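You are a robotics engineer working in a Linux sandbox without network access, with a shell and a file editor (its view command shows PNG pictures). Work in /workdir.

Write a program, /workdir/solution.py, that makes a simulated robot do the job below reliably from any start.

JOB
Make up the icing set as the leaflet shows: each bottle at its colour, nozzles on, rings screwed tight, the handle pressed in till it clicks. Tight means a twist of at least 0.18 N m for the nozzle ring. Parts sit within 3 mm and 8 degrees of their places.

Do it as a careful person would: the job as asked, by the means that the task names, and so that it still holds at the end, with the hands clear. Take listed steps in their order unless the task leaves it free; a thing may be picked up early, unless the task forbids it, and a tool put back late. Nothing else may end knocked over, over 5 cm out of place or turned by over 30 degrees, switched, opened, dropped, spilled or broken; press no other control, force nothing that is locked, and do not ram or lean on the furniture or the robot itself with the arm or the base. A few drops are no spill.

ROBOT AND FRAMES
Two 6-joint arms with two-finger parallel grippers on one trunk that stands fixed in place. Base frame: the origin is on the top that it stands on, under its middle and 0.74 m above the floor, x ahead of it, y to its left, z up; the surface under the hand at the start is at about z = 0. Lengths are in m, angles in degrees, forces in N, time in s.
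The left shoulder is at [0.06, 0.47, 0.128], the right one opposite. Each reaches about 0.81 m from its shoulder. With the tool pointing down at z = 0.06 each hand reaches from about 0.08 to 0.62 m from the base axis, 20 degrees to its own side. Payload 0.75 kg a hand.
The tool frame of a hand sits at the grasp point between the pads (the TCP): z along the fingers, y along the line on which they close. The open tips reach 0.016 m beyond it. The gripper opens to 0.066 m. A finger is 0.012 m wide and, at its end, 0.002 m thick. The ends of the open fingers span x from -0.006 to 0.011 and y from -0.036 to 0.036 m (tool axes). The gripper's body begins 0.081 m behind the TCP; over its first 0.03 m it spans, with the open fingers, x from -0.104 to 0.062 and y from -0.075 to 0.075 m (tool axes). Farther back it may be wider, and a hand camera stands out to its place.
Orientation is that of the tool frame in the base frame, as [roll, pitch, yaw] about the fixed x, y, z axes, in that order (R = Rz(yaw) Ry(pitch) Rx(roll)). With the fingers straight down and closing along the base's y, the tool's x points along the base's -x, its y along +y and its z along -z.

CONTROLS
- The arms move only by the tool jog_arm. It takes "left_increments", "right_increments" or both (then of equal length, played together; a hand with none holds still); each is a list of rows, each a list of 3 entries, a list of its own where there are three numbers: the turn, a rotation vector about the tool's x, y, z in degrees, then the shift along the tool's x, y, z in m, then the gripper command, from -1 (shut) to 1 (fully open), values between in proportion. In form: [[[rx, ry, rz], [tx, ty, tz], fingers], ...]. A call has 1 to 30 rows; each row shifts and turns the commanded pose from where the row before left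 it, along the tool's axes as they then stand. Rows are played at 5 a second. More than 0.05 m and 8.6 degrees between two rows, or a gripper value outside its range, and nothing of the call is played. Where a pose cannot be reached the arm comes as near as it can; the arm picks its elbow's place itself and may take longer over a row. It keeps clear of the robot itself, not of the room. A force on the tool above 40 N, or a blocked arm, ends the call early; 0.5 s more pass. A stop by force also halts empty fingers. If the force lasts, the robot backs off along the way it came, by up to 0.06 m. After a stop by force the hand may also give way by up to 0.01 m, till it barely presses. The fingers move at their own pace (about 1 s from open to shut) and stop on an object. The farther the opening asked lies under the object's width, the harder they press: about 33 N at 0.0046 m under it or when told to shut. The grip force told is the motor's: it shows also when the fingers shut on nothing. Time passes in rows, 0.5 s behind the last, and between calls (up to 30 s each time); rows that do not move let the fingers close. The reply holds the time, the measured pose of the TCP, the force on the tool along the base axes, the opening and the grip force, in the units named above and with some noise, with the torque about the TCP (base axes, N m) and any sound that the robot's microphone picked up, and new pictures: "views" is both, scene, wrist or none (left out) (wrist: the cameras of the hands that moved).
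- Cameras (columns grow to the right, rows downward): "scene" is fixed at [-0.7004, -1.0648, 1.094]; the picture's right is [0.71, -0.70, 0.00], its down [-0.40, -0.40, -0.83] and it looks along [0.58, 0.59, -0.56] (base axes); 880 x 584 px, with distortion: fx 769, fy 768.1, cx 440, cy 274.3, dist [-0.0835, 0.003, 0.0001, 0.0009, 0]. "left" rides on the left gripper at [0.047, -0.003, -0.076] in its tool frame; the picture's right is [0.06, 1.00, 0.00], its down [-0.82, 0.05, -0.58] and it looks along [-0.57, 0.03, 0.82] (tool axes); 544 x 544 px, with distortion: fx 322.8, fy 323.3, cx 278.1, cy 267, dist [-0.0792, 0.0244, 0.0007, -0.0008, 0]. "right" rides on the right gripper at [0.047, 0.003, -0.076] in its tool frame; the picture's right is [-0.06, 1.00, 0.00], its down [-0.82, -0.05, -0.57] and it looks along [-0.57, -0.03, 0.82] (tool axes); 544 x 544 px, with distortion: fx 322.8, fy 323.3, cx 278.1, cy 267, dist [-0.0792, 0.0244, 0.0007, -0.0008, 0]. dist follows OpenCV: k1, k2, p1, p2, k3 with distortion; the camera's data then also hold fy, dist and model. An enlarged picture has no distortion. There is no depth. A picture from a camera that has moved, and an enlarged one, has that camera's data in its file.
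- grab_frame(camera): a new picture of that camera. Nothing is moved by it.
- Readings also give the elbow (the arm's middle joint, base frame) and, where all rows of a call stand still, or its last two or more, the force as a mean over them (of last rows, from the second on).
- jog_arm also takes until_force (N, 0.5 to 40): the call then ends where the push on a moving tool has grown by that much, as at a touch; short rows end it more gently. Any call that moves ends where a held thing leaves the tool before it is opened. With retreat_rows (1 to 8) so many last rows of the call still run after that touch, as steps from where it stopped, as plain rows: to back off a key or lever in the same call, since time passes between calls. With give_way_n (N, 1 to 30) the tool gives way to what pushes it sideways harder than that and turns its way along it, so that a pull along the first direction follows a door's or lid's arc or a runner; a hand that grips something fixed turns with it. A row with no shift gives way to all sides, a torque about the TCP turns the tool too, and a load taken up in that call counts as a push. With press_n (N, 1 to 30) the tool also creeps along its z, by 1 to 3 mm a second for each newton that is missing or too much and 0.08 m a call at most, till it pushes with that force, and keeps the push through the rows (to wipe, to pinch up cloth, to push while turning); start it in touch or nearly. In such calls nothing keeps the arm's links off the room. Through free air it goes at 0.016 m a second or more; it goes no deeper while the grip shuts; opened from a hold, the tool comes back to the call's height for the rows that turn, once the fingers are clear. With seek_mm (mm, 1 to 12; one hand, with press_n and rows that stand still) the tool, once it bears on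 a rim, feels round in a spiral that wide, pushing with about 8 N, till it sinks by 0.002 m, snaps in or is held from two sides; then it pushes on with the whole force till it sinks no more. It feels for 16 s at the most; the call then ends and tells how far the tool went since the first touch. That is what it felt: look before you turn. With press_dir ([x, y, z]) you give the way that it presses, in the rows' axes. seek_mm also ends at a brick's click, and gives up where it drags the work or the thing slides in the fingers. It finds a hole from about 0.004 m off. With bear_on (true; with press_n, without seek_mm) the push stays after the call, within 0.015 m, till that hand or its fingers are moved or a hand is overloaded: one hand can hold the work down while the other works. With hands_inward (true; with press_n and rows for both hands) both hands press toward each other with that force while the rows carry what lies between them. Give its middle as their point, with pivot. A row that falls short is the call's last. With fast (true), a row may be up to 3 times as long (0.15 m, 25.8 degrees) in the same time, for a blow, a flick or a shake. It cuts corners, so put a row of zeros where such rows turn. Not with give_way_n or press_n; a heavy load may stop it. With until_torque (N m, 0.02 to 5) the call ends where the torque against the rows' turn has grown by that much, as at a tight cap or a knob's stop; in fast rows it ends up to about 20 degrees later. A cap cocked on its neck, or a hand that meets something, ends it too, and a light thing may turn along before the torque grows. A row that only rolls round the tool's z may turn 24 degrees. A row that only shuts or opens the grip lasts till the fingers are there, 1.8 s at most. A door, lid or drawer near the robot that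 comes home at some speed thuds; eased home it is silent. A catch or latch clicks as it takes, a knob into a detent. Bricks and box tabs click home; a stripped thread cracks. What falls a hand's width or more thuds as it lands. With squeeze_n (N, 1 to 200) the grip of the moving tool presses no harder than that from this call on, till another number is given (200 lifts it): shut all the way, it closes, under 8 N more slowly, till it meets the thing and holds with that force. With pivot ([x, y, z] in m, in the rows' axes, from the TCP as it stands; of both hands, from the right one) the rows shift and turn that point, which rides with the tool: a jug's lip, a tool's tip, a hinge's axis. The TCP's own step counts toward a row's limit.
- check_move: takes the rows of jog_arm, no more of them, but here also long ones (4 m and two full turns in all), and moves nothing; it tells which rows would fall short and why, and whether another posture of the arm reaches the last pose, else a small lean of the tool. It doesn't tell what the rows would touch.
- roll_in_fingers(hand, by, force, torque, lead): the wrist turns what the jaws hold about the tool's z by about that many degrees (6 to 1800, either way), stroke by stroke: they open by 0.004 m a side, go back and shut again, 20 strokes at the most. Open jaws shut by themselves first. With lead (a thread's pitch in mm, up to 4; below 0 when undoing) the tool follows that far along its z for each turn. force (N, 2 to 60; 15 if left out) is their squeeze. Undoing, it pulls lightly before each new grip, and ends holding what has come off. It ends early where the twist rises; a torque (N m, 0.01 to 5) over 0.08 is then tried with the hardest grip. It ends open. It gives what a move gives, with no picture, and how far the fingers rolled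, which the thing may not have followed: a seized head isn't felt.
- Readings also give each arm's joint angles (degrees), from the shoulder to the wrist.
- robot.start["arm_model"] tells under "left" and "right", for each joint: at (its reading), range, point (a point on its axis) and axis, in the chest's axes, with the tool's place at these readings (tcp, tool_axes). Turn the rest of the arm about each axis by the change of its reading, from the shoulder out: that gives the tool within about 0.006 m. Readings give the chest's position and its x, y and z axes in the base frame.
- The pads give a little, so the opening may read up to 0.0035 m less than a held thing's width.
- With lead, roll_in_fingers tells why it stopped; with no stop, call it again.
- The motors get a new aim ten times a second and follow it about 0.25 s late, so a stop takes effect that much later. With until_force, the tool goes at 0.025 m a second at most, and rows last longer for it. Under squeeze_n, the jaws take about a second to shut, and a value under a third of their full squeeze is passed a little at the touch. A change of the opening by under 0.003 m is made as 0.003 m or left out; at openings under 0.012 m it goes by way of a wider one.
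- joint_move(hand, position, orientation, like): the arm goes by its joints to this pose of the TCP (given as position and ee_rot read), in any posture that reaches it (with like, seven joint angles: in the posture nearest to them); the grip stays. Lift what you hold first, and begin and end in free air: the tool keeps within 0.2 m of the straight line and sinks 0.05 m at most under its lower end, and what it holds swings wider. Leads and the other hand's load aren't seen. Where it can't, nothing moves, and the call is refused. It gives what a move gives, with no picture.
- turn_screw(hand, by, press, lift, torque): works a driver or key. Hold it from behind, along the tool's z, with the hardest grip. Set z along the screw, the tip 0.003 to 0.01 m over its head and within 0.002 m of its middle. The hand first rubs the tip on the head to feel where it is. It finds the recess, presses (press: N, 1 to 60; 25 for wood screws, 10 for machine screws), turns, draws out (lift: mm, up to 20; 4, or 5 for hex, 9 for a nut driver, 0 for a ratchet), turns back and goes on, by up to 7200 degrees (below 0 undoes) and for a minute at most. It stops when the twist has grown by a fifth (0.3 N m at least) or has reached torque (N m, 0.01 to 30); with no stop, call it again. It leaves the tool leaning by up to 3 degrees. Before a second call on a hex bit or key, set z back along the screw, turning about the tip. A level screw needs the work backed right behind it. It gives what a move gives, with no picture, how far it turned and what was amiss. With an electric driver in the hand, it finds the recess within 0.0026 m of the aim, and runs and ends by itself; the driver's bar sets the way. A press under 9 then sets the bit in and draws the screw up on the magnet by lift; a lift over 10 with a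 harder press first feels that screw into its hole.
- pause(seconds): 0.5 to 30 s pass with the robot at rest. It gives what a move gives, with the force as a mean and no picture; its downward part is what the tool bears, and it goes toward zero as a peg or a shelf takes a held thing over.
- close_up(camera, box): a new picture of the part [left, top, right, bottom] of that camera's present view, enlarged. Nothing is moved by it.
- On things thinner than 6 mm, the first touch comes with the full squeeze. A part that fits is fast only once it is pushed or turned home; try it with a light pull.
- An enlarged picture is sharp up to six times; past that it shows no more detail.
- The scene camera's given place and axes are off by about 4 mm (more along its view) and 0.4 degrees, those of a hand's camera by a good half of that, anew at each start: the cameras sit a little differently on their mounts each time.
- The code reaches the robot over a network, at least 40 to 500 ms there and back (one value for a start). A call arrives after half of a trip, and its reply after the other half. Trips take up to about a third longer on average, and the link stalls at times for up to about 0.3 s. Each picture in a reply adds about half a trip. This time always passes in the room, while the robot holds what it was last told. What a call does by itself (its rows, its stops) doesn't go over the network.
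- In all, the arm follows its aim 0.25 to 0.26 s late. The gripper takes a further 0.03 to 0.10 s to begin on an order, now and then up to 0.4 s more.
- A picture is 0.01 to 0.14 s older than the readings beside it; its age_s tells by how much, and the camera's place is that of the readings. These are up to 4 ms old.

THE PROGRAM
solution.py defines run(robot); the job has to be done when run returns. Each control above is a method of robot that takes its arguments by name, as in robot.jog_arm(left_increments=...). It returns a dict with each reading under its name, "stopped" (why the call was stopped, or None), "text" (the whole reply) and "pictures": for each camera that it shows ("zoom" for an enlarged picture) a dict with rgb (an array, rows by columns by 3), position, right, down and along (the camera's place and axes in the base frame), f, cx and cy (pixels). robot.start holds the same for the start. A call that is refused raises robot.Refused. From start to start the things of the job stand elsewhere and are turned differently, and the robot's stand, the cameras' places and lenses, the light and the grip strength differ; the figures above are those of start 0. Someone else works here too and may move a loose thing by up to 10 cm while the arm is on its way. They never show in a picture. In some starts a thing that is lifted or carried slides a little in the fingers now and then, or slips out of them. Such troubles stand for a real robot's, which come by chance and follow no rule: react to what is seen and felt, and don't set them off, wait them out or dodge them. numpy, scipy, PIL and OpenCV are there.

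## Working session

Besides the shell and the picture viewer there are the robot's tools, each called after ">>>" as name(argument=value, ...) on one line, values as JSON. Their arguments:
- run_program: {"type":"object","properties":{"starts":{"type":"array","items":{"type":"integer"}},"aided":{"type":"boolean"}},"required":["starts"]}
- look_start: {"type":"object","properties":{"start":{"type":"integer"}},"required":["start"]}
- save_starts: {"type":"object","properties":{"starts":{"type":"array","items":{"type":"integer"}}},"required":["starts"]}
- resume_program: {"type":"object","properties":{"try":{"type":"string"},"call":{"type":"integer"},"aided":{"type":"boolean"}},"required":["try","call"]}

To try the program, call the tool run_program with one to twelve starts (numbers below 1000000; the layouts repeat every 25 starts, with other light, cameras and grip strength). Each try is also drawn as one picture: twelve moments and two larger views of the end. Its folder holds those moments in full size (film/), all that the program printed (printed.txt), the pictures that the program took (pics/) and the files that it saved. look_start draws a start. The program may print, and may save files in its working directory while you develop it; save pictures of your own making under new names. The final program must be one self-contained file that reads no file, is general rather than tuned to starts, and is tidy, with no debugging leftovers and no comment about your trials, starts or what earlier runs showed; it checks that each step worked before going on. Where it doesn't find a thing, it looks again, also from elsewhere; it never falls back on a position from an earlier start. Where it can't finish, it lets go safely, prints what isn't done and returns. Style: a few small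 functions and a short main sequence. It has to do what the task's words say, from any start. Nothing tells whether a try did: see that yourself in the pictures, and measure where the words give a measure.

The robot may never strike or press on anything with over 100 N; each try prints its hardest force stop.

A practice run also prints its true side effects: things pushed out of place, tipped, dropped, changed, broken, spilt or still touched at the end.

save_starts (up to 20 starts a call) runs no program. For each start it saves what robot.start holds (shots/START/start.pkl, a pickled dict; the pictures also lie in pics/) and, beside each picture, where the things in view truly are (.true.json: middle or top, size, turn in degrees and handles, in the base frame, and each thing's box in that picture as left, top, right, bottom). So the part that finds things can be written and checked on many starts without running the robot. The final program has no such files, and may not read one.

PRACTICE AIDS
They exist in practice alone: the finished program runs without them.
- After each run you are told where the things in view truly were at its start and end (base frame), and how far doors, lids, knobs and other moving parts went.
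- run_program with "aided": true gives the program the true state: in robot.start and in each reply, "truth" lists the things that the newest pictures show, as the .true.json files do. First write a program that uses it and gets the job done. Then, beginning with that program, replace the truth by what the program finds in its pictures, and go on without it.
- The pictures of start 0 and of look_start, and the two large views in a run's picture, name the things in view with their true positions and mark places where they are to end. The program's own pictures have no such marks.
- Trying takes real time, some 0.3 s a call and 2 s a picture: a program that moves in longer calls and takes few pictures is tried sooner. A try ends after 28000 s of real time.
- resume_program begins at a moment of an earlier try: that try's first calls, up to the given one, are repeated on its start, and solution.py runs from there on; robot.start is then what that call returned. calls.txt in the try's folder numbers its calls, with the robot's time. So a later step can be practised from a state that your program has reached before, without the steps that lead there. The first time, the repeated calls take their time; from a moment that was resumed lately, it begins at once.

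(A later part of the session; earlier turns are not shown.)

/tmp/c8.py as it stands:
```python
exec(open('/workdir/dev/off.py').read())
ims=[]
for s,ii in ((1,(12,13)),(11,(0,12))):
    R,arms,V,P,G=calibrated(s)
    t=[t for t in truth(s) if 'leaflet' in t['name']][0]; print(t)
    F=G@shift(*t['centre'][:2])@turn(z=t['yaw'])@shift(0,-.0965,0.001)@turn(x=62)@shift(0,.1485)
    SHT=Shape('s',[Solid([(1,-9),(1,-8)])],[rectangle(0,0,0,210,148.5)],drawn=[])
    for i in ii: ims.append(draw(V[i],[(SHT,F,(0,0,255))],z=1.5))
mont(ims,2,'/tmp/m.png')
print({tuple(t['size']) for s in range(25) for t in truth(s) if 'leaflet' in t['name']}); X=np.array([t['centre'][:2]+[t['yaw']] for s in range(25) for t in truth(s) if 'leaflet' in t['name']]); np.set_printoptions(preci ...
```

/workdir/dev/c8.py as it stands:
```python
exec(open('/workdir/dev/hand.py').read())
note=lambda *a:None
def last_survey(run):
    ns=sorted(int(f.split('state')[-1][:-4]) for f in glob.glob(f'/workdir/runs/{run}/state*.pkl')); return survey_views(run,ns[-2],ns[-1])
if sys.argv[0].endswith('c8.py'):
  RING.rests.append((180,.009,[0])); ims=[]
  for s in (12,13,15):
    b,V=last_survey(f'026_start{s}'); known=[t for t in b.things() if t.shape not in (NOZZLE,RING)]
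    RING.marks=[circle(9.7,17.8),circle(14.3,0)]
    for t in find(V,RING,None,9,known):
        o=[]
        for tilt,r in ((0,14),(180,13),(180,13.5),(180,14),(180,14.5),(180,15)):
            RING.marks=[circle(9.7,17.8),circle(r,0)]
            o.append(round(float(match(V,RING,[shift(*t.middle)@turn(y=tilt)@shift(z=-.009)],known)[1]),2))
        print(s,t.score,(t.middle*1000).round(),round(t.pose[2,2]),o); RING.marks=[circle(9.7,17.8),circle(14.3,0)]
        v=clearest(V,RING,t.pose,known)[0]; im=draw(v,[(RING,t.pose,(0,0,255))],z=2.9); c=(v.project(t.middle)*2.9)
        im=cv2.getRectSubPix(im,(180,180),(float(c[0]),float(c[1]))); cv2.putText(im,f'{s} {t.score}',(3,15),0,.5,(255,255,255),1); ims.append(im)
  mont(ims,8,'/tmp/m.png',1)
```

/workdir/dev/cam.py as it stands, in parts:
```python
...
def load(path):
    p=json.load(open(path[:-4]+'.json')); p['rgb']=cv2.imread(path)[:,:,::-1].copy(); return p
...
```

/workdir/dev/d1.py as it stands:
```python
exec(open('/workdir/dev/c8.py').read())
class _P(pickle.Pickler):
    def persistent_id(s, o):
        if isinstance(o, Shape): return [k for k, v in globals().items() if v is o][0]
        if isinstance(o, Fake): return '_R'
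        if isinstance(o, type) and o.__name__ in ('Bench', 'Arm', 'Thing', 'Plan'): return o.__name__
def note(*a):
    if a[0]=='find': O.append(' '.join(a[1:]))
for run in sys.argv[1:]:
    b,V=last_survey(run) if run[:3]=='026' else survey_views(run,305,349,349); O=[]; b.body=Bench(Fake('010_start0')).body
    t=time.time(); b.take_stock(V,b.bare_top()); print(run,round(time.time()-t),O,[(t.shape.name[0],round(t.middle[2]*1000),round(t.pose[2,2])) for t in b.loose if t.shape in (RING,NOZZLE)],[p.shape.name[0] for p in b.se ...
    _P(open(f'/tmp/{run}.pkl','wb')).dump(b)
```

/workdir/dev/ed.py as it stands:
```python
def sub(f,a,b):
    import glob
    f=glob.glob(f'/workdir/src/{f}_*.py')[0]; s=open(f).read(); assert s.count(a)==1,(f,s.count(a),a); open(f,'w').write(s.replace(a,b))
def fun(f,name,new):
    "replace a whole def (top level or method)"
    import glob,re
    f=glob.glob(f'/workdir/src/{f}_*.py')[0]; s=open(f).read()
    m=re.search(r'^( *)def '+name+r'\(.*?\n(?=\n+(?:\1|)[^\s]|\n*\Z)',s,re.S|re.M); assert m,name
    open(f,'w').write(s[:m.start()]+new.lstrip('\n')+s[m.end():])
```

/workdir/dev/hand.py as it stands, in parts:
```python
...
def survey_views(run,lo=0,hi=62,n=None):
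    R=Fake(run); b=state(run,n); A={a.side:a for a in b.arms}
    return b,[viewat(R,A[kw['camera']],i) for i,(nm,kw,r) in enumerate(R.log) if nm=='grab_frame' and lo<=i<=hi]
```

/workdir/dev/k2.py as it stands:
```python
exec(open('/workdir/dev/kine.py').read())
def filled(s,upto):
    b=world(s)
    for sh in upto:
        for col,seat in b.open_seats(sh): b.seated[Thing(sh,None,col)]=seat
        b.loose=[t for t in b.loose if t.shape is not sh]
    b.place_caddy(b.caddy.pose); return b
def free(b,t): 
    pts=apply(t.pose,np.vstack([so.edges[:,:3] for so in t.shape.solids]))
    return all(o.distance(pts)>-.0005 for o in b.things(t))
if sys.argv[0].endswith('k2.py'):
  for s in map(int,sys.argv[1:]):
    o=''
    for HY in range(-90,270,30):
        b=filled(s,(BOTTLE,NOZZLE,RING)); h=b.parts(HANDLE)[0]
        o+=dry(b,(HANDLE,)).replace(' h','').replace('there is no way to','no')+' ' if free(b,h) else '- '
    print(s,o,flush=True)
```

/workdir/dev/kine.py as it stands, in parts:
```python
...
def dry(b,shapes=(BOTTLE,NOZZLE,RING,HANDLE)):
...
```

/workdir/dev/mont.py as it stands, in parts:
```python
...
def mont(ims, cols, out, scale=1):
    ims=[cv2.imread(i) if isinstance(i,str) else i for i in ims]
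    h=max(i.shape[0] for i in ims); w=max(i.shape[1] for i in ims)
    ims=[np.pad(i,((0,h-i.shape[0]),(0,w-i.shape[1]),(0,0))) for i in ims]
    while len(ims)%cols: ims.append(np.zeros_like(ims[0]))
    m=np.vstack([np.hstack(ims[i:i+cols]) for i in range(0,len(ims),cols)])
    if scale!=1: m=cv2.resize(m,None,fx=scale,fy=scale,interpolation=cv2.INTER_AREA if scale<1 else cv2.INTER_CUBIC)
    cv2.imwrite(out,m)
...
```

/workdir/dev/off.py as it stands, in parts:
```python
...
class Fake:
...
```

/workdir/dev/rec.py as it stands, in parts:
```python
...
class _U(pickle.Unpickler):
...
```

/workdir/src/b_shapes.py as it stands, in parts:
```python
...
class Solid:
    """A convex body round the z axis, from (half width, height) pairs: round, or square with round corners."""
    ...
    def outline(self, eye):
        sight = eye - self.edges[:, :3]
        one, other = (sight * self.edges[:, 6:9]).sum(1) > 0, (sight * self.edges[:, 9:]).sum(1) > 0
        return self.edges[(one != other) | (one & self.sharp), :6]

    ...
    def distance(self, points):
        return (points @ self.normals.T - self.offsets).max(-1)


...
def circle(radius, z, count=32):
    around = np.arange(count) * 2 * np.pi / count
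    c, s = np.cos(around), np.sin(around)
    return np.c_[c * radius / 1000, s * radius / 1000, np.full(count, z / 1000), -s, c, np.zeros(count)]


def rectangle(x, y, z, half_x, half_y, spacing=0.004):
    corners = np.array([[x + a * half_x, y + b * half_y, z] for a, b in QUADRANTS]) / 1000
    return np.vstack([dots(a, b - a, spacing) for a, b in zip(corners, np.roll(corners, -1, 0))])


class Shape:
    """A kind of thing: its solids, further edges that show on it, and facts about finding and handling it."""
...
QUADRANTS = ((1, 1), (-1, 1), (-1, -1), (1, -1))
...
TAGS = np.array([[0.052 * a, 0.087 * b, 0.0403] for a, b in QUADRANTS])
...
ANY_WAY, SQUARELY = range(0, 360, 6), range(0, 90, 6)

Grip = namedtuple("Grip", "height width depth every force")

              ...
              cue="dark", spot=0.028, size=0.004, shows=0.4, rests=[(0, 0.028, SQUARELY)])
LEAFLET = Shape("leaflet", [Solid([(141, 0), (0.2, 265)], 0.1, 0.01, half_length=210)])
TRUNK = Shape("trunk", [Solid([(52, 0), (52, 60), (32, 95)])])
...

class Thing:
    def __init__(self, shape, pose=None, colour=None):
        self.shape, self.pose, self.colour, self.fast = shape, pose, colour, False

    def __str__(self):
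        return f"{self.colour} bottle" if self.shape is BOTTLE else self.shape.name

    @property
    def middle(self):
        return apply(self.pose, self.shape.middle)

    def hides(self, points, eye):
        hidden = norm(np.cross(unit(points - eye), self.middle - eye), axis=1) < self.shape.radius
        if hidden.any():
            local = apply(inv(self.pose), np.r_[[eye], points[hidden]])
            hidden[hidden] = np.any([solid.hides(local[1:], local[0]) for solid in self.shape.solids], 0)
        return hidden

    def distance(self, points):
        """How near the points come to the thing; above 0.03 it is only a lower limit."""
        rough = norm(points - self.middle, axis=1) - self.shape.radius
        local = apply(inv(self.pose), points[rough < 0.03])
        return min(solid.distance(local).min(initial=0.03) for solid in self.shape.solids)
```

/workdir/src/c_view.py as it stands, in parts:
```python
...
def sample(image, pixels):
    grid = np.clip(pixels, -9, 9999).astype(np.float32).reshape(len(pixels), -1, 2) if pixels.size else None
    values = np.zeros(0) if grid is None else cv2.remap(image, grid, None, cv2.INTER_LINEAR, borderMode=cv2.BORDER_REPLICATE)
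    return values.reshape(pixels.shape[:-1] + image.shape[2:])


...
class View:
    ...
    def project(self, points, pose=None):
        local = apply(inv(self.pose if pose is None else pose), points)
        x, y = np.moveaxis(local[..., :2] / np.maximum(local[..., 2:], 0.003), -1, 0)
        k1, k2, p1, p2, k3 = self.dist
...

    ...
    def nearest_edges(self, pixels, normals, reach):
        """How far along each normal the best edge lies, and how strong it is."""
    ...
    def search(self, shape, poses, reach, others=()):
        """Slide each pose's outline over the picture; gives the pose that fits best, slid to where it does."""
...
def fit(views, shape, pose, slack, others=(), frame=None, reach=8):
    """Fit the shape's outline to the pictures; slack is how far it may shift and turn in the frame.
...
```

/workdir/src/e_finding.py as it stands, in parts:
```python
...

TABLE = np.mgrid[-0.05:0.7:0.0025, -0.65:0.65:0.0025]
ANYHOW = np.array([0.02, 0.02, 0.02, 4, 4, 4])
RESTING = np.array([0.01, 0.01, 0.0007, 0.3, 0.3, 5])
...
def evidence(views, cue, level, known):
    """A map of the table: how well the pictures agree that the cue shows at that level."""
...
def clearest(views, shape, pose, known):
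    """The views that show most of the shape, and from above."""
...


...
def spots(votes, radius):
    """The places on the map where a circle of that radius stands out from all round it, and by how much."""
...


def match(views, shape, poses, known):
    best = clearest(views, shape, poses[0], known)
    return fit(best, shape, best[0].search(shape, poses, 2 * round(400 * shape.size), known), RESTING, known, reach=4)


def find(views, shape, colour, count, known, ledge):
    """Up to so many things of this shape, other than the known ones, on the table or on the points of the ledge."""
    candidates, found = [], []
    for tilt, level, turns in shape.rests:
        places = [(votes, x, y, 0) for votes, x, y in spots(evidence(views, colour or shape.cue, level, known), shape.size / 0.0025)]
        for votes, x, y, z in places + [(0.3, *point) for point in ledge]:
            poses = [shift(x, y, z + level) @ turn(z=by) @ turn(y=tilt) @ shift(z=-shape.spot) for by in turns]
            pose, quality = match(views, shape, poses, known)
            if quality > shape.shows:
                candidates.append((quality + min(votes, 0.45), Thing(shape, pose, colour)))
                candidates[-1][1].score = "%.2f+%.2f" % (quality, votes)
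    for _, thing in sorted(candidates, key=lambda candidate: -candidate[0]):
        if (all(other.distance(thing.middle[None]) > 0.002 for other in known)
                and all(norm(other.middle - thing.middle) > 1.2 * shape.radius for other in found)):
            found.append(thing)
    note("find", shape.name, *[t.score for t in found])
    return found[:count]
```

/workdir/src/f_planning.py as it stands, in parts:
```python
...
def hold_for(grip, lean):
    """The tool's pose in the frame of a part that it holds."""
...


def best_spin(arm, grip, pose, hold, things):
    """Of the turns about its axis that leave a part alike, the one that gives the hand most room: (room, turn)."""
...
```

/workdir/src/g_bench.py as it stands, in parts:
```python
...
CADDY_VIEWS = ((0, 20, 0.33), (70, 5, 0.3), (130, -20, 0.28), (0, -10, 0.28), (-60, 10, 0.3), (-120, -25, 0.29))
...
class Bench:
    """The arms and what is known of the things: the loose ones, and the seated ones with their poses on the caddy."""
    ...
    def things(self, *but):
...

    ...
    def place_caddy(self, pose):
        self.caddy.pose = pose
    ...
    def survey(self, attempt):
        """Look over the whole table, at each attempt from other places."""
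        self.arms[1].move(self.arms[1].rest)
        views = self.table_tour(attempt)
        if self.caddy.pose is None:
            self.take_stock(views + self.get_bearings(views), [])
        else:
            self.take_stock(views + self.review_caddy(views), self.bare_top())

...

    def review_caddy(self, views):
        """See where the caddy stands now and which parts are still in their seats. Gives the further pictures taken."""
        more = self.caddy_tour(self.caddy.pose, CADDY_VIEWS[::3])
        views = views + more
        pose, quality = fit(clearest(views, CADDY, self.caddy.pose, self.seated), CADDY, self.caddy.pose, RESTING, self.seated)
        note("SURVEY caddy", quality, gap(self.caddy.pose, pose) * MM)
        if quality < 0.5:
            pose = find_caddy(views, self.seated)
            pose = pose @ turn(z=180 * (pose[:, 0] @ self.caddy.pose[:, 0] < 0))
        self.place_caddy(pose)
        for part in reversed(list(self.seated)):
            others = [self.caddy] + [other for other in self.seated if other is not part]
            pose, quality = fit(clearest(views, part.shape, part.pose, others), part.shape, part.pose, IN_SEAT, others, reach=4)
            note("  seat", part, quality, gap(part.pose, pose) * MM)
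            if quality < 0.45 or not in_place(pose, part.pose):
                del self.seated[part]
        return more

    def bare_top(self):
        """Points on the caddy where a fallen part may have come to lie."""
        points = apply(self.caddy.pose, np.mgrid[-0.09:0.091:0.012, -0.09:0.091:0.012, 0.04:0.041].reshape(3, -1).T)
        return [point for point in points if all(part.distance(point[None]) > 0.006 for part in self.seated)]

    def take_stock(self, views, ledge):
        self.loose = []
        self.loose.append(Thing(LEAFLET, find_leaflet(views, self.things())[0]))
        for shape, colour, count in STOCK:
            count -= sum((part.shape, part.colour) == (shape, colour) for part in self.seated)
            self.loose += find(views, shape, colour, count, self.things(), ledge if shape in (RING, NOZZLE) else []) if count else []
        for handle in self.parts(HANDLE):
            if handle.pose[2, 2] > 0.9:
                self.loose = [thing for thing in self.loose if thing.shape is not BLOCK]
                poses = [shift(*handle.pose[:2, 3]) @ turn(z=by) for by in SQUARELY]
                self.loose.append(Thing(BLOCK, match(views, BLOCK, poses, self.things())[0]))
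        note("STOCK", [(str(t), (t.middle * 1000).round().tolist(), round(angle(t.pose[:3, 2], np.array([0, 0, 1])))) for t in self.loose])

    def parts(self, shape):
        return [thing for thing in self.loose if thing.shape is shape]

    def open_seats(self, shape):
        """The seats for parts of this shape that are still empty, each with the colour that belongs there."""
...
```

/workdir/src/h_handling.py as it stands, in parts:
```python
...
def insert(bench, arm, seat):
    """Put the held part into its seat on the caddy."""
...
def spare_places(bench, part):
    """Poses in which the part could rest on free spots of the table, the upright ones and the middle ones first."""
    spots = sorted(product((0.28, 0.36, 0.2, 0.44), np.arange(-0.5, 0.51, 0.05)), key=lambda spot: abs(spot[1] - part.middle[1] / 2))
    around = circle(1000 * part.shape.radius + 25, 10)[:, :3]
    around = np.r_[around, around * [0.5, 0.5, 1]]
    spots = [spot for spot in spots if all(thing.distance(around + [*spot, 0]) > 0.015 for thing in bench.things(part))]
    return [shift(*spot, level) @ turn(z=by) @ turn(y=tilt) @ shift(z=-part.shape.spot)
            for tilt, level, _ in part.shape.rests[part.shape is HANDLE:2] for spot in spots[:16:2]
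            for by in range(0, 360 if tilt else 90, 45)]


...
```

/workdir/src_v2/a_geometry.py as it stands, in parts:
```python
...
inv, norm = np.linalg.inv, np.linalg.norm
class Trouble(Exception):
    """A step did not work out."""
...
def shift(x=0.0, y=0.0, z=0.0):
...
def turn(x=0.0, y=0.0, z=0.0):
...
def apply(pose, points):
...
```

View /tmp/m.png

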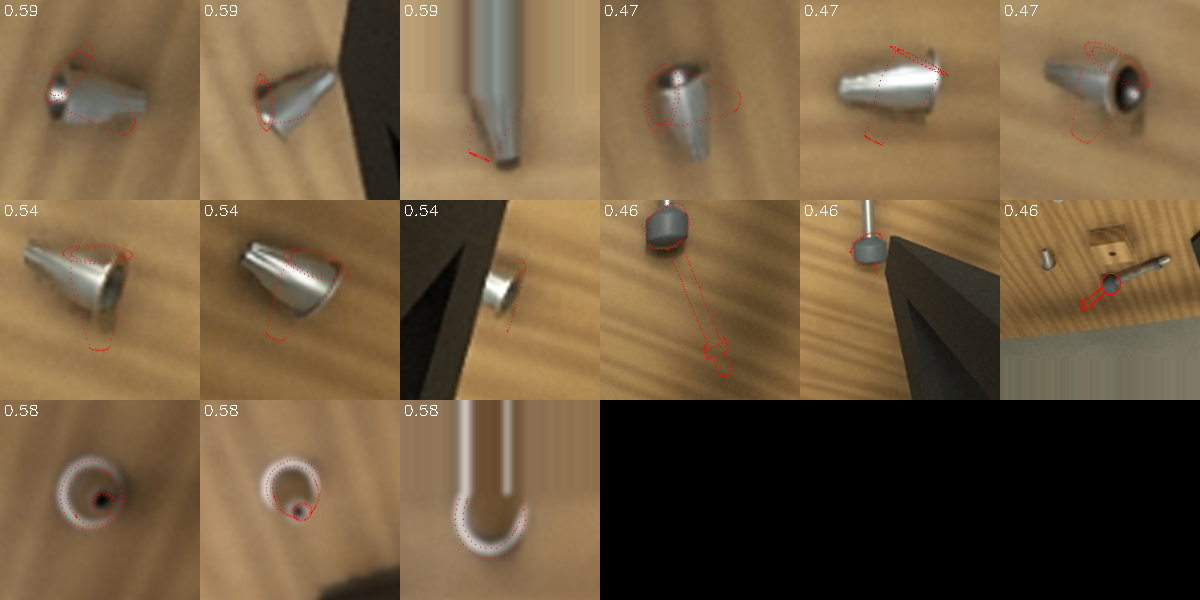

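```bash
cd /workdir && python3 - <<'E'
import sys,re; sys.path.insert(0,'dev')
from ed import *
s=open('src/b_shapes.py').read()
a=s.index('Grip = namedtuple'); b=s.index('LEAFLET = Shape')
s=s[:a]+'''# A rest is a way to stand or lie: the point of the axis at the height "spot" is then at that level and shows the thing's cue.
Rest = namedtuple("Rest", "tilt spot level turns")
Grip = namedtuple("Grip", "height width depth every force")

CADDY = Shape("caddy", [Solid([(98, 0), (98, 40)], 0.1, 0.1), Solid([(12, 40), (12, 62)])],
              [rectangle(0, 0, 40, 98, 98, 0.007)] + [rectangle(52 * a, 52 * b, 40, 24, 24) for a, b in QUADRANTS]
              + [rectangle(*1000 * tag, 20, 6) for tag in TAGS], drawn=[])
BOTTLE = Shape("bottle", [Solid([(20, 0), (23, 5.5), (23, 66), (15.4, 79)], 6.3),
                          Solid([(12.9, 79), (12.9, 88), (12.2, 91)]), Solid([(6.5, 91), (6.5, 96.5), (5, 99)])],
               [circle(3.5, 99.2, 16)], size=0.022, shows=0.5,
               rests=[Rest(0, 0.038, 0.038, SQUARELY), Rest(90, 0.038, 0.023, ANY_WAY)],
               grip=Grip(0.058, 0.046, 0.008, 90, 20), seat=0, entry=0.028)
NOZZLE = Shape("nozzle", [Solid([(9, 1.2), (9, 11.7), (3.6, 32)])], [circle(11.6, 1.2, 48), circle(3, 32, 16)],
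               cue="plain", size=0.0098, shows=0.48, rests=[Rest(0, 0.002, 0.002, [0]), Rest(104.5, 0.013, 0.008, ANY_WAY)],
               grip=Grip(0.0115, 0.018, 0.010, 15, 20), seat=0.091, entry=0.008)
RING = Shape("ring", [Solid([(18, 0), (18, 17.8)])], [circle(9.7, 17.8), circle(13.5, 0)], cue="plain", size=0.014, shows=0.6,
             rests=[Rest(0, 0.009, 0.009, [0]), Rest(90, 0.009, 0.018, ANY_WAY), Rest(180, 0.009, 0.009, [0])],
             grip=Grip(0.011, 0.036, 0.009, 15, 20), seat=0.0855, entry=0.026)
HANDLE = Shape("handle", [Solid([(3.5, 0), (5, 2.4), (5, 110)]), Solid([(9, 20), (9, 28)]),
                          Solid([(6, 108.2), (15, 114.3), (15, 127.6), (9, 132)])],
               cue="plain", size=0.012, shows=0.48, rests=[Rest(0, 0.121, 0.129, [0]), Rest(86.3, 0.121, 0.0154, ANY_WAY)],
               grip=Grip(0.121, 0.030, 0.008, 15, 200), seat=0.0435, entry=0.019,
               spare_grips=[Grip(height, 0.010, 0.011, 15, 200) for height in (0.07, 0.045)])
BLOCK = Shape("block", [Solid([(28, 0), (28, 28)], 0.1, 0.003)], [circle(5.7, 28)],
              cue="dark", size=0.004, shows=0.5, rests=[Rest(0, 0.028, 0.028, SQUARELY)])
'''+s[b:]
s=s.replace('''class Thing:
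''','''def resting(rest, place, heading):
    return shift(*place) @ shift(z=rest.level) @ turn(z=heading) @ turn(y=rest.tilt) @ shift(z=-rest.spot)


class Thing:
''')
open('src/b_shapes.py','w').write(s)
fun('e','match','''
def match(views, shape, poses, known):
    """The best fit near any of the poses, and its quality."""
    groups = [poses[first:first + 15] for first in range(0, len(poses), 15)]
    guesses = [clearest(views, shape, group[len(group) // 2], known)[0].search(shape, group, 2 * round(400 * shape.size), known)
               for group in groups]
    return max((fit(clearest(views, shape, guess, known), shape, guess, RESTING, known, reach=4) for guess in guesses),
               key=lambda found: found[1])
''')
sub('e','''    for tilt, level, turns in shape.rests:
        places = [(votes, x, y, 0) for votes, x, y in spots(evidence(views, colour or shape.cue, level, known), shape.size / 0.0025)]
        for votes, x, y, z in places + [(0.3, *point) for point in ledge]:
            poses = [shift(x, y, z + level) @ turn(z=by) @ turn(y=tilt) @ shift(z=-shape.spot) for by in turns]
            pose, quality = match(views, shape, poses, known)
''','''    for rest in shape.rests:
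        places = spots(evidence(views, colour or shape.cue, rest.level, known), shape.size / 0.0025)
        for votes, *place in places + [(0.22, *point) for point in ledge]:
            pose, quality = match(views, shape, [resting(rest, place, by) for by in rest.turns], known)
''')
sub('h','''    return [shift(*spot, level) @ turn(z=by) @ turn(y=tilt) @ shift(z=-part.shape.spot)
            for tilt, level, _ in part.shape.rests[part.shape is HANDLE:2] for spot in spots[:16:2]
            for by in range(0, 360 if tilt else 90, 45)]
''','''    return [resting(rest, spot, by) for rest in part.shape.rests[part.shape is HANDLE:2] for spot in spots[:16:2]
            for by in range(0, 360 if rest.tilt else 90, 45)]
''')
sub('g','ledge if shape in (RING, NOZZLE) else []','ledge if shape is self.due() else []')
sub('g','''    def parts(self, shape):''','''    def due(self):
        """The kind of part whose turn it is."""
        return next((shape for shape in ORDER if self.open_seats(shape)), None)

    def parts(self, shape):''')
sub('g','STOCK = ','ORDER = (BOTTLE, NOZZLE, RING, HANDLE)\nSTOCK = ')
sub('g','if quality < 0.45 or not','if quality < part.shape.shows or not')
sub('h','''    if quality < 0.5:
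        raise Trouble(f"the {part} is not where''','''    if quality < part.shape.shows:
        raise Trouble(f"the {part} is not where''')
E
(python3 dev/d1.py 026_start12 026_start13 024_start3 & python3 dev/d1.py 026_start14 026_start15; wait) | sed 's/0\.\(49\|48\|5[0-3]\)+0.22 *//g'
```

```text
026_start14 72 ['ring 0.90+0.74 0.90+0.78', 'handle 0.55+0.29', 'block 0.92+0.83', 'nozzle 0.73+0.36 0.71+0.22 0.58+0.30 0.59+0.22 0.58+0.22 0.58+0.22 0.57+0.22 0.56+0.22 0.55+0.22 0.55+0.22 0.54+0.22 '] [('r', 10, 1), ('r', 10, 1), ('n', 7, 0), ('n', 57, 1), ('n', 7, 0), ('n', 48, 0)] ['b', 'b', 'b', 'b']
026_start12 73 ['ring 0.93+0.56 0.97+0.29 0.93+0.21', 'handle 0.72+0.36', 'block 0.93+0.65', 'nozzle 0.86+0.51 0.77+0.25 0.76+0.22 0.61+0.22 0.59+0.22 0.59+0.22 0.58+0.22 0.58+0.22 0.56+0.22 0.56+0.22 0.56+0.22 0.54+0.22 0.54+0.22 0.54+0.22 0.54+0.22 '] [('r', 8, -1), ('r', 10, 1), ('r', 10, -1), ('n', 17, 1), ('n', 8, 0), ('n', 56, 1), ('n', 47, 0)] ['b', 'b', 'b', 'b']
026_start13 78 ['ring 0.95+0.72 0.91+0.79 0.65+0.23', 'handle 0.83+0.37', 'block 0.90+0.74', 'nozzle 0.75+0.50 0.74+0.43 0.63+0.22 0.63+0.22 0.59+0.22 0.59+0.22 0.57+0.22 0.57+0.22 0.54+0.22 0.54+0.22 '] [('r', 9, -1), ('r', 10, 1), ('r', 18, 0), ('n', 16, 1), ('n', 17, 1), ('n', 48, 0), ('n', 56, 1)] ['b', 'b', 'b', 'b']
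026_start15 80 ['ring 0.93+0.69 0.92+0.64 0.90+0.64', 'handle 0.74+0.31', 'block 0.89+0.65', 'nozzle 0.69+0.30 0.70+0.25 0.72+0.22 0.62+0.27 0.62+0.22 0.61+0.22 0.61+0.22 0.59+0.22 0.58+0.22 0.58+0.22 0.57+0.22 0.57+0.22 0.57+0.22 '] [('r', 8, -1), ('r', 9, -1), ('r', 9, -1), ('n', 6, 0), ('n', 7, 0), ('n', 56, 1), ('n', 7, 0)] ['b', 'b', 'b', 'b']
024_start3 90 ['ring 0.88+0.59 0.88+0.61 0.86+0.73 0.86+0.73', 'handle 0.72+0.73', 'block', 'nozzle 0.58+0.53 0.66+0.22 0.62+0.22 0.62+0.22 '] [('r', 10, 1), ('r', 9, 1), ('r', 10, 1), ('r', 10, 1), ('n', 16, 1), ('n', 48, 0)] ['b', 'b', 'b', 'b', 'n', 'n']
```

```bash
cd /workdir && python3 - <<'E'
import sys,re; sys.path.insert(0,'dev')
from ed import *
sub('e','''        if (all(other.distance(thing.middle[None]) > 0.002 for other in known)
''','''        core = 0.8 * apply(thing.pose, shape.corners) + 0.2 * thing.middle
        if (all(other.distance(core) > 0 for other in known)
''')
sub('b','size=0.014, shows=0.6','size=0.014, shows=0.75')
sub('g','if quality < part.shape.shows or not','if quality < 0.47 or not')
sub('h','if quality < part.shape.shows:','if quality < 0.47:')
E
cat > dev/d3.py <<'E'
exec(open('/workdir/dev/c8.py').read())
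_fit=fit
for run in sys.argv[1:]:
  for which in (0,1):
    if which and run[:3]!='026': continue
    b,V=last_survey(run) if which else survey_views(run,n=62); o=run[-2:]
    if which: b=_U(open(f'/tmp/{run}.pkl','rb')).load()
    for t in b.parts(HANDLE)+[n for n in b.parts(NOZZLE) if n.middle[2]<.03]:
        shape=t.shape; rest=shape.rests[int(t.pose[2,2]<.5)]; known=[k for k in b.things(t) if k.shape not in (NOZZLE,BLOCK)]
        S=spots(evidence(V,shape.cue,rest.level,known),shape.size/.0025); c=apply(t.pose,[0,0,rest.spot]); v,*P=min(S,key=lambda s:norm(s[1:]-c[:2])); o+=' '+shape.name[0]+'UL'[rest.tilt>0]
        for reach in (4,6,9):
            fit=lambda *a,**k:_fit(*a,reach=reach)
            o+=' %d'%(100*match(V,shape,[resting(rest,P,by) for by in rest.turns],known)[1])
    print(o,flush=True)
E
(python3 dev/d3.py 024_start{1,2,3,6,7,8,9,10,23} & python3 dev/d3.py 026_start1{2,3,4,5}; wait)
```

```text
t1 hL 54 55 54 nU 63 62 65 nU 62 62 64 nU 60 60 61 nU 56 56 57
t2 hU 83 82 83 nU 71 70 71 nU 73 72 72 nU 64 63 63 nU 61 61 60
t3 hU 66 70 66 nU 70 70 70 nU 65 64 65 nU 64 64 64 nU 62 61 62
t6 hL 79 79 80 nU 71 72 71 nU 75 75 74 nU 70 70 69 nU 69 70 69
t7 hL 67 67 67 nU 72 72 72 nU 71 70 68 nU 67 67 68 nU 66 66 66
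t8 hL 72 72 72 nU 75 75 74 nU 70 70 73 nU 69 70 70 nU 68 68 68
t9 hL 65 64 65 nU 75 74 75 nU 66 66 66 nU 66 65 66 nU 67 66 68
10 hL 70 71 70 nU 76 76 73 nU 73 72 70 nU 69 69 69 nU 64 64 64
23 hL 80 80 80 nU 69 69 69 nU 66 66 65 nU 66 66 65 nU 61 60 66Traceback (most recent call last):
  File "/workdir/dev/d3.py", line 6, in <module>
    b,V=last_survey(run) if which else survey_views(run,n=62); o=run[-2:]
                                       ~~~~~~~~~~~~^^^^^^^^^^
  File "<string>", line 31, in survey_views
  File "<string>", line 6, in state
FileNotFoundError: [Errno 2] No such file or directory: '/workdir/runs/026_start12/state62.pkl'
```

```bash
cd /workdir && cat > dev/d4.py <<'E'
exec(open('/workdir/dev/c8.py').read())
ims=[]
def show(V,shape,pose,known,txt,z=3,w=200):
    for v in clearest(V,shape,pose,known):
        im=cv2.resize(cv2.imread(v.file),None,fx=z,fy=z,interpolation=cv2.INTER_CUBIC); c=(v.project(apply(pose,shape.middle))*z)
        _,px,nm=v.outline(shape,pose,known); off,st=v.nearest_edges(px,nm,2)
        for p,o,s in zip(px,off,st): cv2.circle(im,tuple(np.int32(((p+.5)*z-.5).round()).tolist()),1,(0,255,0) if abs(o)<1 and s>.025 else (0,0,255) if s>.025 else (255,0,0),-1)
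        im=cv2.getRectSubPix(im,(w,w),(float(c[0]),float(c[1]))); cv2.putText(im,txt+v.arm.side,(3,15),0,.5,(255,255,255),1); ims.append(im)
if sys.argv[0].endswith('d4.py'):
  for run in ('024_start1','026_start14'):
    b,V=last_survey(run) if run[:3]=='026' else survey_views(run,n=62)
    t=b.parts(HANDLE)[0]; shape=t.shape; rest=shape.rests[1]; known=[k for k in b.things(t) if k.shape not in (NOZZLE,BLOCK)]
    S=spots(evidence(V,shape.cue,rest.level,known),shape.size/.0025); c=apply(t.pose,[0,0,rest.spot]); v,*P=min(S,key=lambda s:norm(s[1:]-c[:2]))
    p,q=match(V,shape,[resting(rest,P,by) for by in rest.turns],known); show(V,shape,p,known,f'{q:.2f}',3,440)
  mont(ims,3,'/tmp/m.png',1)
E
python3 dev/d4.py
```

```text
(no output)
```

View /tmp/m.png

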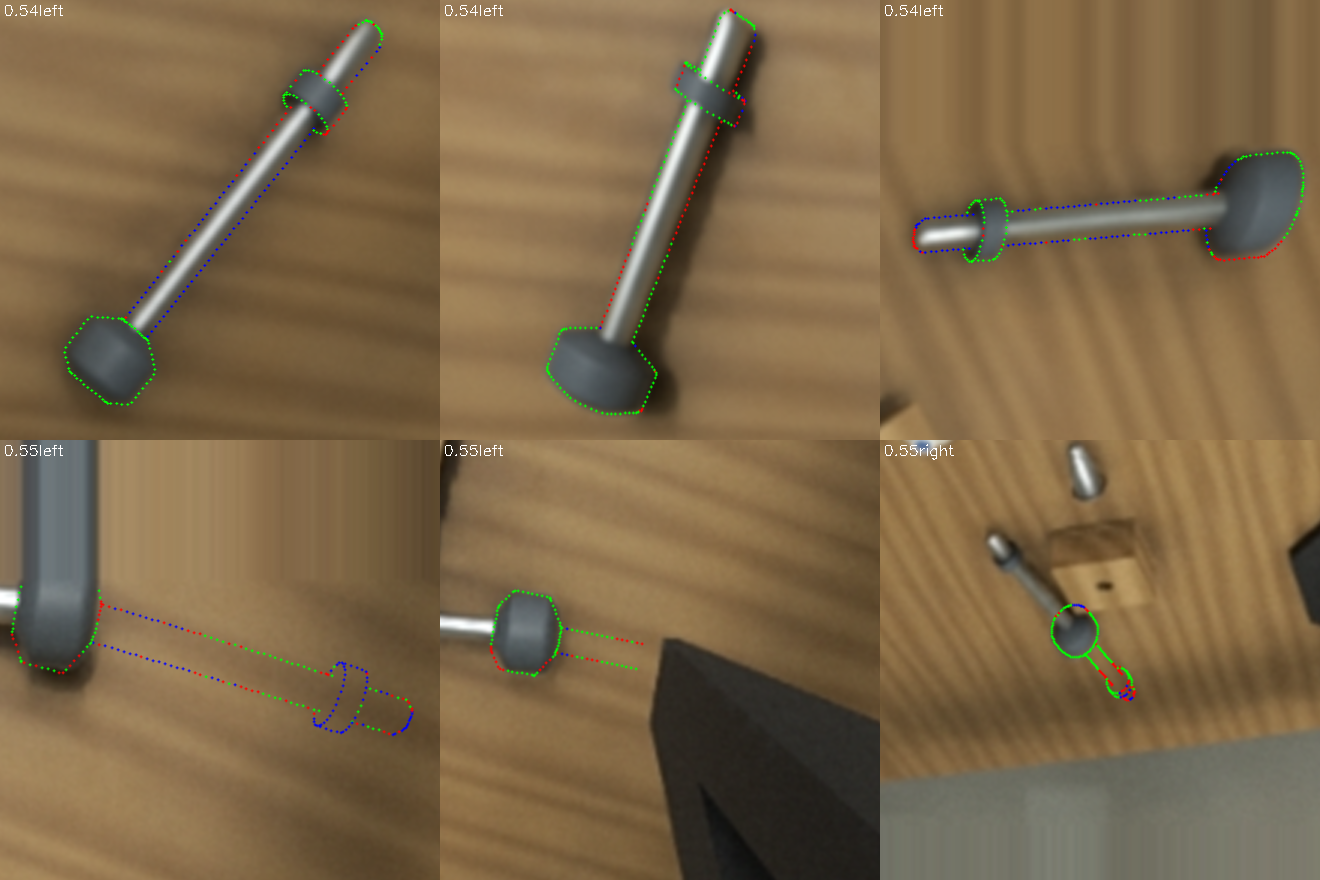

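```bash
cd /workdir && python3 - <<'E'
import sys,re; sys.path.insert(0,'dev')
from ed import *
sub('e','''        places = spots(evidence(views, colour or shape.cue, rest.level, known), shape.size / 0.0025)
        for votes, *place in places + [(0.22, *point) for point in ledge]:
            pose, quality = match(views, shape, [resting(rest, place, by) for by in rest.turns], known)
''','''        chart = evidence(views, colour or shape.cue, rest.level, known)
        for votes, *place in spots(chart, shape.size / CELL) + [(0.22, *point) for point in ledge]:
            pose, quality = match(views, shape, likely(chart, shape, [resting(rest, place, by) for by in rest.turns]), known)
''')
sub('e','''def match(views''','''def likely(chart, shape, poses):
    """The poses in which the map shows the cue all along the shape's axis."""
    axis = np.outer(np.linspace(0.2, 1.8, 9), shape.middle)
    votes = np.array([sample(chart.T, (apply(pose, axis)[:, :2] - TABLE[:, 0, 0]) / CELL).mean() for pose in poses])
    return np.array(poses)[votes > votes.max() - 0.2]


def match(views''')
sub('e','TABLE = np.mgrid[-0.05:0.7:0.0025, -0.65:0.65:0.0025]','CELL = 0.0025\nTABLE = np.mgrid[-0.05:0.7:CELL, -0.65:0.65:CELL]')
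sub('e','sample(chart.T, (apply(pose, axis)[:, :2] - TABLE[:, 0, 0]) / CELL)','sample(chart, (apply(pose, axis)[:, :2] - TABLE[:, 0, 0])[:, ::-1] / CELL)')
sub('b','size=0.012, shows=0.48','size=0.012, shows=0.42')
sub('b','size=0.0098, shows=0.48','size=0.0098, shows=0.47')
sub('h','if quality < 0.47:','if quality < 0.42:')
E
cat > dev/d5.py <<'E'
exec(open('/workdir/dev/c8.py').read())
def note(*a):
    if a[0]=='find': O.append(a[1][:2]+' '+' '.join(a[2:]).replace('0.',''))
for run in sys.argv[1:]:
    b,V=survey_views(run); O=[]; b.body=Bench(Fake('010_start0')).body; b.seated={}
    t=time.time(); b.take_stock(V,[]); print(run[-2:],round(time.time()-t),' '.join(O),flush=True)
E
(python3 dev/d5.py 024_start{1,2,3,6,7,8,9,10,23} 026_start1{2,3,4,5} > /tmp/k1 & python3 dev/d1.py 026_start1{2,3,4,5} 024_start3 > /tmp/k2; wait); cat /tmp/k1; sed 's/0\.\(49\|48\|47\|5[0-3]\)+0.22 *//g; s/0\.//g; s/[(),'"'"']//g' /tmp/k2
```

```text
t1 23 bo 82+74 bo 77+64 bo 85+67 bo 86+75 ri 91+75 89+69 84+70 82+73 ha 55+34 bl 73+68 no 64+50 62+47 60+35 57+37 52+16
t2 19 bo 85+78 bo 74+74 bo 87+70 bo 83+78 ri 96+73 89+72 88+72 82+72 ha 83+77 bl  no 72+45 73+40 64+46 61+39 52+16
t3 20 bo 75+73 bo 71+77 bo 88+71 bo 85+71 ri 89+62 88+58 86+73 79+71 ha 67+76 bl  no 71+49 66+47 64+48 62+47
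t6 21 bo 87+77 bo 85+73 bo 73+74 bo 86+74 ri 83+74 ha 79+37 bl 95+61 no 72+46 75+40 70+37 69+37 48+49
t7 18 bo 91+74 bo 86+75 bo 84+71 bo 84+67 ri 86+73 85+74 83+74 81+74 ha 67+30 43+29 bl 90+63 no 73+49 71+44 67+47 67+47
t8 20 bo 90+75 bo 86+77 bo 83+76 bo 83+67 ri 82+74 80+77 80+76 77+75 ha 72+38 47+32 bl 96+68 no 75+50 71+48 70+55 69+40
t9 20 bo 84+80 bo 83+80 bo 90+59 bo 86+75 ri 97+74 95+71 92+70 88+72 ha 66+34 bl 90+79 no 76+45 67+47 66+47 68+42
10 23 bo 86+79 bo 79+74 bo 85+67 bo 84+70 ri 93+75 92+70 91+73 83+73 ha 70+34 bl 92+73 no 77+43 73+37 69+39 65+41
23 22 bo 84+73 bo 81+78 bo 78+75 bo 83+79 ri 83+74 81+72 76+72 ha 81+36 46+28 bl 92+79 no 70+43 67+40 67+39 61+52
12 20 bo 86+78 bo 83+72 bo 84+60 bo 74+72 ri 94+74 93+71 91+74 81+69 ha 80+38 bl 96+69 no 79+48 86+35 81+39 73+50
13 21 bo 81+72 bo 82+79 bo 86+67 bo 90+71 ri 97+77 95+76 91+79 90+80 ha 71+33 bl 97+72 no 72+48 76+40 73+42 71+41
14 20 bo 86+73 bo 80+70 bo 85+74 bo 86+73 ri 95+74 90+73 89+76 86+75 ha 62+30 bl 95+81 no 78+49 79+42 72+49 68+47
15 18 bo 84+69 bo 81+70 bo 88+69 bo 88+69 ri 94+74 93+70 90+75 90+70 ha 67+33 bl 90+68 no 74+48 69+47 74+35 66+41
026_start12 87 [ring 93+56 97+29 93+21 handle 72+36 block 93+65 nozzle 86+51 77+25 76+22 61+22 59+22 59+22 56+22 ] [r 8 -1 r 10 1 r 10 -1 n 17 1 n 8 0 n 56 1 n 47 0] [b b b b]
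026_start13 88 [ring 95+72 91+79 handle 83+37 45+19 block 90+74 nozzle 75+50 74+43 66+31 63+22 59+22 59+22 57+22 57+22 ] [r 9 -1 r 10 1 n 16 1 n 17 1 n 7 0 n 48 0] [b b b b]
026_start14 88 [ring 90+74 90+78 handle 65+29 block 92+83 nozzle 73+36 71+22 58+30 58+22 58+22 56+22 ] [r 10 1 r 10 1 n 7 0 n 57 1 n 7 0 n 47 0] [b b b b]
026_start15 91 [ring 93+69 92+64 90+64 handle 57+31 block 89+65 nozzle 69+30 70+25 72+22 62+27 62+22 61+22 61+22 59+22 57+22 57+22 57+22 ] [r 8 -1 r 9 -1 r 9 -1 n 6 0 n 7 0 n 56 1 n 7 0] [b b b b]
024_start3 102 [ring 88+59 88+61 86+73 86+73 handle 72+73 block nozzle 58+53 66+22 62+22 ] [r 10 1 r 9 1 r 10 1 r 10 1 n 16 1 n 48 0] [b b b b n n]
```

```bash
cd /workdir && sed -i -E 's/ shows=0\.[0-9]+,//' src/b_shapes.py && python3 - <<'E'
import sys,re; sys.path.insert(0,'dev')
from ed import *
sub('e','''            if quality > shape.shows:
                candidates.append((quality + min(votes, 0.45), Thing(shape, pose, colour)))
                candidates[-1][1].score = "%.2f+%.2f" % (quality, votes)
    for _, thing in''','''            candidates.append((quality + min(votes, 0.45), Thing(shape, pose, colour)))
            candidates[-1][1].score = "%.2f+%.2f" % (quality, votes)
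    for score, thing in''')
sub('e','''        if (all(other.distance(core)''','''        if (score > 0.72 and all(other.distance(core)''')
fun('g','bare_top','''
    def bare_top(self):
        """Points on the caddy where a fallen part may have come to lie."""
        grid = np.mgrid[-0.084:0.09:0.012, -0.084:0.09:0.012, 0.04:0.041].reshape(3, -1).T
        points = apply(self.caddy.pose, grid[norm(grid[:, None] - TAGS, axis=2).min(1) > 0.03])
        return [point for point in points if all(part.distance(point[None]) > 0.006 for part in self.seated)]
''')
sub('g','def review_caddy(self, views):','def review_caddy(self, views, attempt):')
sub('g','self.review_caddy(views)','self.review_caddy(views, attempt)')
sub('g','CADDY_VIEWS[::3]','CADDY_VIEWS if attempt > 1 else CADDY_VIEWS[::3]')
E
(python3 dev/d1.py 026_start1{2,3} > /tmp/k1 & python3 dev/d1.py 026_start1{4,5} 024_start3 > /tmp/k2; wait); cat /tmp/k1 /tmp/k2 | sed 's/0\.\(49\|48\|47\|5[0-3]\)+0.22 *//g; s/0\.//g; s/[(),'"'"']//g'
```

```text
026_start12 74 [ring 93+56 97+29 93+21 56+19 handle 72+36 32+45 block 93+65 nozzle 77+25 77+22 60+22 59+22 57+22 ] [r 8 -1 r 10 1 r 10 -1 r 18 0 n 8 0 n 56 1 n 47 0 n 47 0] [b b b b]
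026_start13 71 [ring 95+72 91+79 65+23 handle 83+37 31+50 block 90+74 nozzle 75+50 74+43 59+22 59+22 56+22 55+22 ] [r 9 -1 r 10 1 r 18 0 n 16 1 n 17 1 n 48 0 n 48 0] [b b b b]
026_start14 68 [ring 90+74 90+78 51+24 49+24 handle 65+29 33+59 block 92+83 nozzle 71+22 58+22] [r 10 1 r 10 1 r 18 0 r 18 0 n 57 1 n 48 0] [b b b b]
026_start15 74 [ring 93+69 92+64 90+64 50+23 handle 57+31 38+35 block 89+65 nozzle 75+22 70+25 62+27 55+22 ] [r 8 -1 r 9 -1 r 9 -1 r 18 0 n 56 1 n 7 0 n 7 0 n 47 0] [b b b b]
024_start3 71 [ring 88+59 88+61 86+73 86+73 handle 72+73 block nozzle 58+53] [r 10 1 r 9 1 r 10 1 r 10 1 n 16 1] [b b b b n n]
```

```bash
cd /workdir && sed -i 's/-0.084:0.09:0.012/-0.088:0.09:0.008/g' src/g_bench.py && sed -i 's/t=time.time(); b.take_stock/b.due=lambda:sys._getframe(1).f_locals["shape"] if sys._getframe(1).f_locals["shape"] in (RING,NOZZLE) else None; t=time.time(); b.take_stock/' dev/d1.py && (python3 dev/d1.py 026_start1{2,3} > /tmp/k1 & python3 dev/d1.py 026_start1{4,5} 024_start3 > /tmp/k2; wait); cat /tmp/k1 /tmp/k2 | sed 's/0\.\(49\|48\|47\|5[0-3]\)+0.22 *//g; s/0\.//g; s/[(),'"'"']//g'
```

```text
026_start12 281 [ring 93+56 97+29 95+22 93+21 55+22 54+22 56+19  handle 72+36 32+45 block 93+65 nozzle 86+51 77+25 77+22 57+22 57+22 ] [r 8 -1 r 10 1 r 49 -1 r 10 -1 n 17 1 n 8 0 n 56 1 n 48 0] [b b b b]
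026_start14 277 [ring 90+74 90+78 90+22 87+22 51+24 49+24 handle 65+29 33+59 block 92+83 nozzle 73+36 70+22 58+30 ] [r 10 1 r 10 1 r 49 1 r 50 1 n 7 0 n 57 1 n 7 0 n 48 0] [b b b b]Traceback (most recent call last):
  File "/workdir/dev/d1.py", line 12, in <module>
    _P(open(f'/tmp/{run}.pkl','wb')).dump(b)
    ~~~~~~~~~~~~~~~~~~~~~~~~~~~~~~~~~~~~~^^^
_pickle.PicklingError: Can't pickle <function <lambda> at 0x7f0e03493920>: attribute lookup <lambda> on __main__ failed
Traceback (most recent call last):
  File "/workdir/dev/d1.py", line 12, in <module>
    _P(open(f'/tmp/{run}.pkl','wb')).dump(b)
    ~~~~~~~~~~~~~~~~~~~~~~~~~~~~~~~~~~~~~^^^
_pickle.PicklingError: Can't pickle <function <lambda> at 0x7f7208797920>: attribute lookup <lambda> on __main__ failed
```

```bash
cd /workdir && sed -i 's/    _P(open/    del b.due; _P(open/' dev/d1.py && (timeout 570 python3 dev/d1.py 026_start13 026_start12 > /tmp/k1 & timeout 570 python3 dev/d1.py 024_start3 026_start15 > /tmp/k2; wait); cat /tmp/k1 /tmp/k2 | sed 's/0\.\(49\|48\|47\|5[0-3]\)+0.22 *//g; s/0\.//g; s/[(),'"'"']//g'
```

```text
026_start13 272 [ring 95+72 91+79 95+22 93+22 65+23  handle 83+37 31+50 block 90+74 nozzle 75+50 74+43 66+31 61+22 55+22 55+22 54+22 ] [r 9 -1 r 10 1 r 58 0 r 49 -1 n 16 1 n 17 1 n 7 0 n 47 0] [b b b b]
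026_start12 287 [ring 93+56 97+29 95+22 93+21 55+22 54+22 56+19  handle 72+36 32+45 block 93+65 nozzle 86+51 77+25 77+22 57+22 57+22 ] [r 8 -1 r 10 1 r 49 -1 r 10 -1 n 17 1 n 8 0 n 56 1 n 48 0] [b b b b]
024_start3 296 [ring 88+59 88+61 86+73 86+73 handle 72+73 block nozzle 58+53 64+22 ] [r 10 1 r 9 1 r 10 1 r 10 1 n 16 1 n 48 0] [b b b b n n]
```

```bash
cd /workdir && cat > dev/k3.py <<'E'
exec(open('/workdir/dev/k2.py').read())
rng=np.random.default_rng(int(sys.argv[1])); where=sys.argv[2]
for shape,upto in ((NOZZLE,(BOTTLE,)),(RING,(BOTTLE,NOZZLE)),(BOTTLE,()))[:2 if where=='caddy' else 3]:
    for rest in shape.rests:
        o=''; t0=time.time()
        for n in range(int(sys.argv[3])):
            while True:
                b=filled(rng.integers(25),upto); b.loose=[t for t in b.loose if t.shape is not shape]
                seats=b.open_seats(shape); k=rng.integers(4)
                for i,(c,seat) in enumerate(seats):
                    if i!=k: b.seated[Thing(shape,None,c)]=seat
                b.place_caddy(b.caddy.pose)
                P=apply(b.caddy.pose,[*rng.uniform(-.09,.09,2),.04]) if where=='caddy' else [rng.uniform(0,.5),rng.uniform(-.45,.45),0]
                t=Thing(shape,shift(z=.0003)@resting(rest,P,rng.uniform(0,360)),seats[k][0]); b.loose.append(t)
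                if free(b,t): break
            o+='|'+re.sub(r'!!!.*','!!!',dry(b,(shape,))).replace('>table ','>').strip()
        print(shape.name,rest.tilt,o,round(time.time()-t0),flush=True)
E
sed -i '1a import re' dev/k3.py; (timeout 560 python3 dev/k3.py 0 caddy 12 > /tmp/k1 & timeout 560 python3 dev/k3.py 0 table 12 > /tmp/k2; wait); cat /tmp/k1 /tmp/k2
```

```text
nozzle 0 |nR10|nR20(t6)|nR0|nL10|nL10|nL0|nL10|nR0|nL20|nR20|nL20|nL0 26
nozzle 104.5 |!!!|!!!|!!!|!!!|!!!|nR100>nR120>table(c0) nR120>table(c0)!!!|!!!|!!!|!!!|!!!|!!!|nR90(t4)>nR60 458
ring 0 |rL0|rR10|rL0|rL0|rL10|rR0|rR10|rL30|!!!|rR10|rR10|rR10 34
nozzle 0 |nL20|nL0|nL0|nR0|nL10|nL20|nL30|nL0|nL0|nR40|nR0|nR20 26
```

```bash
cd /workdir && cat > /tmp/t.py <<'E'
exec(open('/workdir/dev/k2.py').read())
B=b=filled(3,(BOTTLE,)); b.loose=[t for t in b.loose if t.shape is not NOZZLE]; L=b.arms[0]
seat=b.caddy.pose@b.open_seats(NOZZLE)[0][1]; leans=range(-130,131,10)
f=lambda pose,g=NOZZLE.grip:' '.join('%3d'%max(best_spin(L,g,pose,hold_for(g,l),b.things())[0]*1000,-99) for l in leans).replace('-99','  .')
print('    ',' '.join('%3d'%abs(l) for l in leans)); print('seat',f(seat)); print('up  ',f(shift(.3,.3)))
for h in range(0,360,45): print('%4d'%h,f(resting(NOZZLE.rests[1],[.42,.35,0],h)))
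print('ring'); g=RING.grip
print('seat',f(b.caddy.pose@b.open_seats(RING)[0][1],g)); print('up  ',f(shift(.42,.35),g));  print('down',f(resting(RING.rests[2],[.42,.35,0],0),g))
for h in range(0,360,90): print('%4d'%h,f(resting(RING.rests[1],[.42,.35,0],h),g))
E
python3 /tmp/t.py
```

```text
     130 120 110 100  90  80  70  60  50  40  30  20  10   0  10  20  30  40  50  60  70  80  90 100 110 120 130
seat   .   .   .   .   .   .   3   3   3   3   3   3   4   5   4   4   3   3   2   2   2   .   .   .   .   .   .
up     .   .   .   .   .   . -52 -28  -2   8   9   9  10  11  10   9   7   7   6  -2 -19   .   .   .   .   .   .
   0   5   5   6   2  -5 -25 -37 -53   .   .   .   .   .   .   .   .   .   .   . -51 -36 -24  -4  -3  -1   0   5
  45   5  -4 -14 -15 -14 -13 -11  -2   3 -13 -29   .   .   .   .   . -66 -43 -17  -1 -10 -12 -14 -14 -14  -4   4
  90 -29 -23 -12   3   5   4   4   3   3 -13 -29   .   .   .   .   . -66 -43 -17   5   5   5   6   3 -13 -24 -30
 135 -71 -53 -37 -24  -4   5   4   3   .   .   .   .   .   .   .   .   .   .   .   5   5   5   5  -2 -14 -24 -36
 180 -21  -7  -3  -2  -1   5   4   .   .   .   .   .   .   .   .   .   .   .   .   .   5   5   5   5   0  -9 -23
 225 -11 -11 -12 -13  -6   2   4   3   1 -13 -29   .   .   .   .   . -66 -43 -17   4   5   2  -7 -13 -12 -12 -12
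 270   5   6   6 -11 -20 -29 -36 -44 -44 -45 -45   .   .   .   .   . -66 -44 -43 -43 -35 -28 -19 -10   6   5   4
 315   5   5   0 -11 -21 -33 -48 -64 -84   .   .   .   .   .   .   .   .   . -82 -78 -77 -67 -49 -34 -20  -1   5
ring
seat   .   .   .   .   .   .  10  10  10  10  10  11  10  10  10  10  10  10  10   9   9   .   .   .   .   .   .
up     .   .   .   .   .   . -53 -29  -4   7   7   7   8   8   8   7   6   5   5  -3 -20   .   .   .   .   .   .
down   1  -7 -24   .   .   .   .   .   .   .   .   .   .   .   .   .   .   .   .   .   .   .   .   . -57 -33  -8
   0   6   5   4   3   1   0 -10 -27 -45 -53   .   .   .   .   .   .   . -52 -44 -25 -10  -3  -2  -1   5   6   5
  90 -36 -30 -22 -13  -2  11  11  10  10  10   3 -13   .   .   . -47 -22   2  11  11  11  11  -2 -14 -23 -31 -37
 180 -40 -23  -8  -3  -2  -1   7   7   7   .   .   .   .   .   .   .   .   .   7   6   6   5   5   3  -6 -25 -42
 270  11  11  11  11  -5 -16 -24 -32 -37 -43 -44 -45   .   .   . -47 -43 -42 -36 -31 -23 -16  -5  11  11  10  10
```

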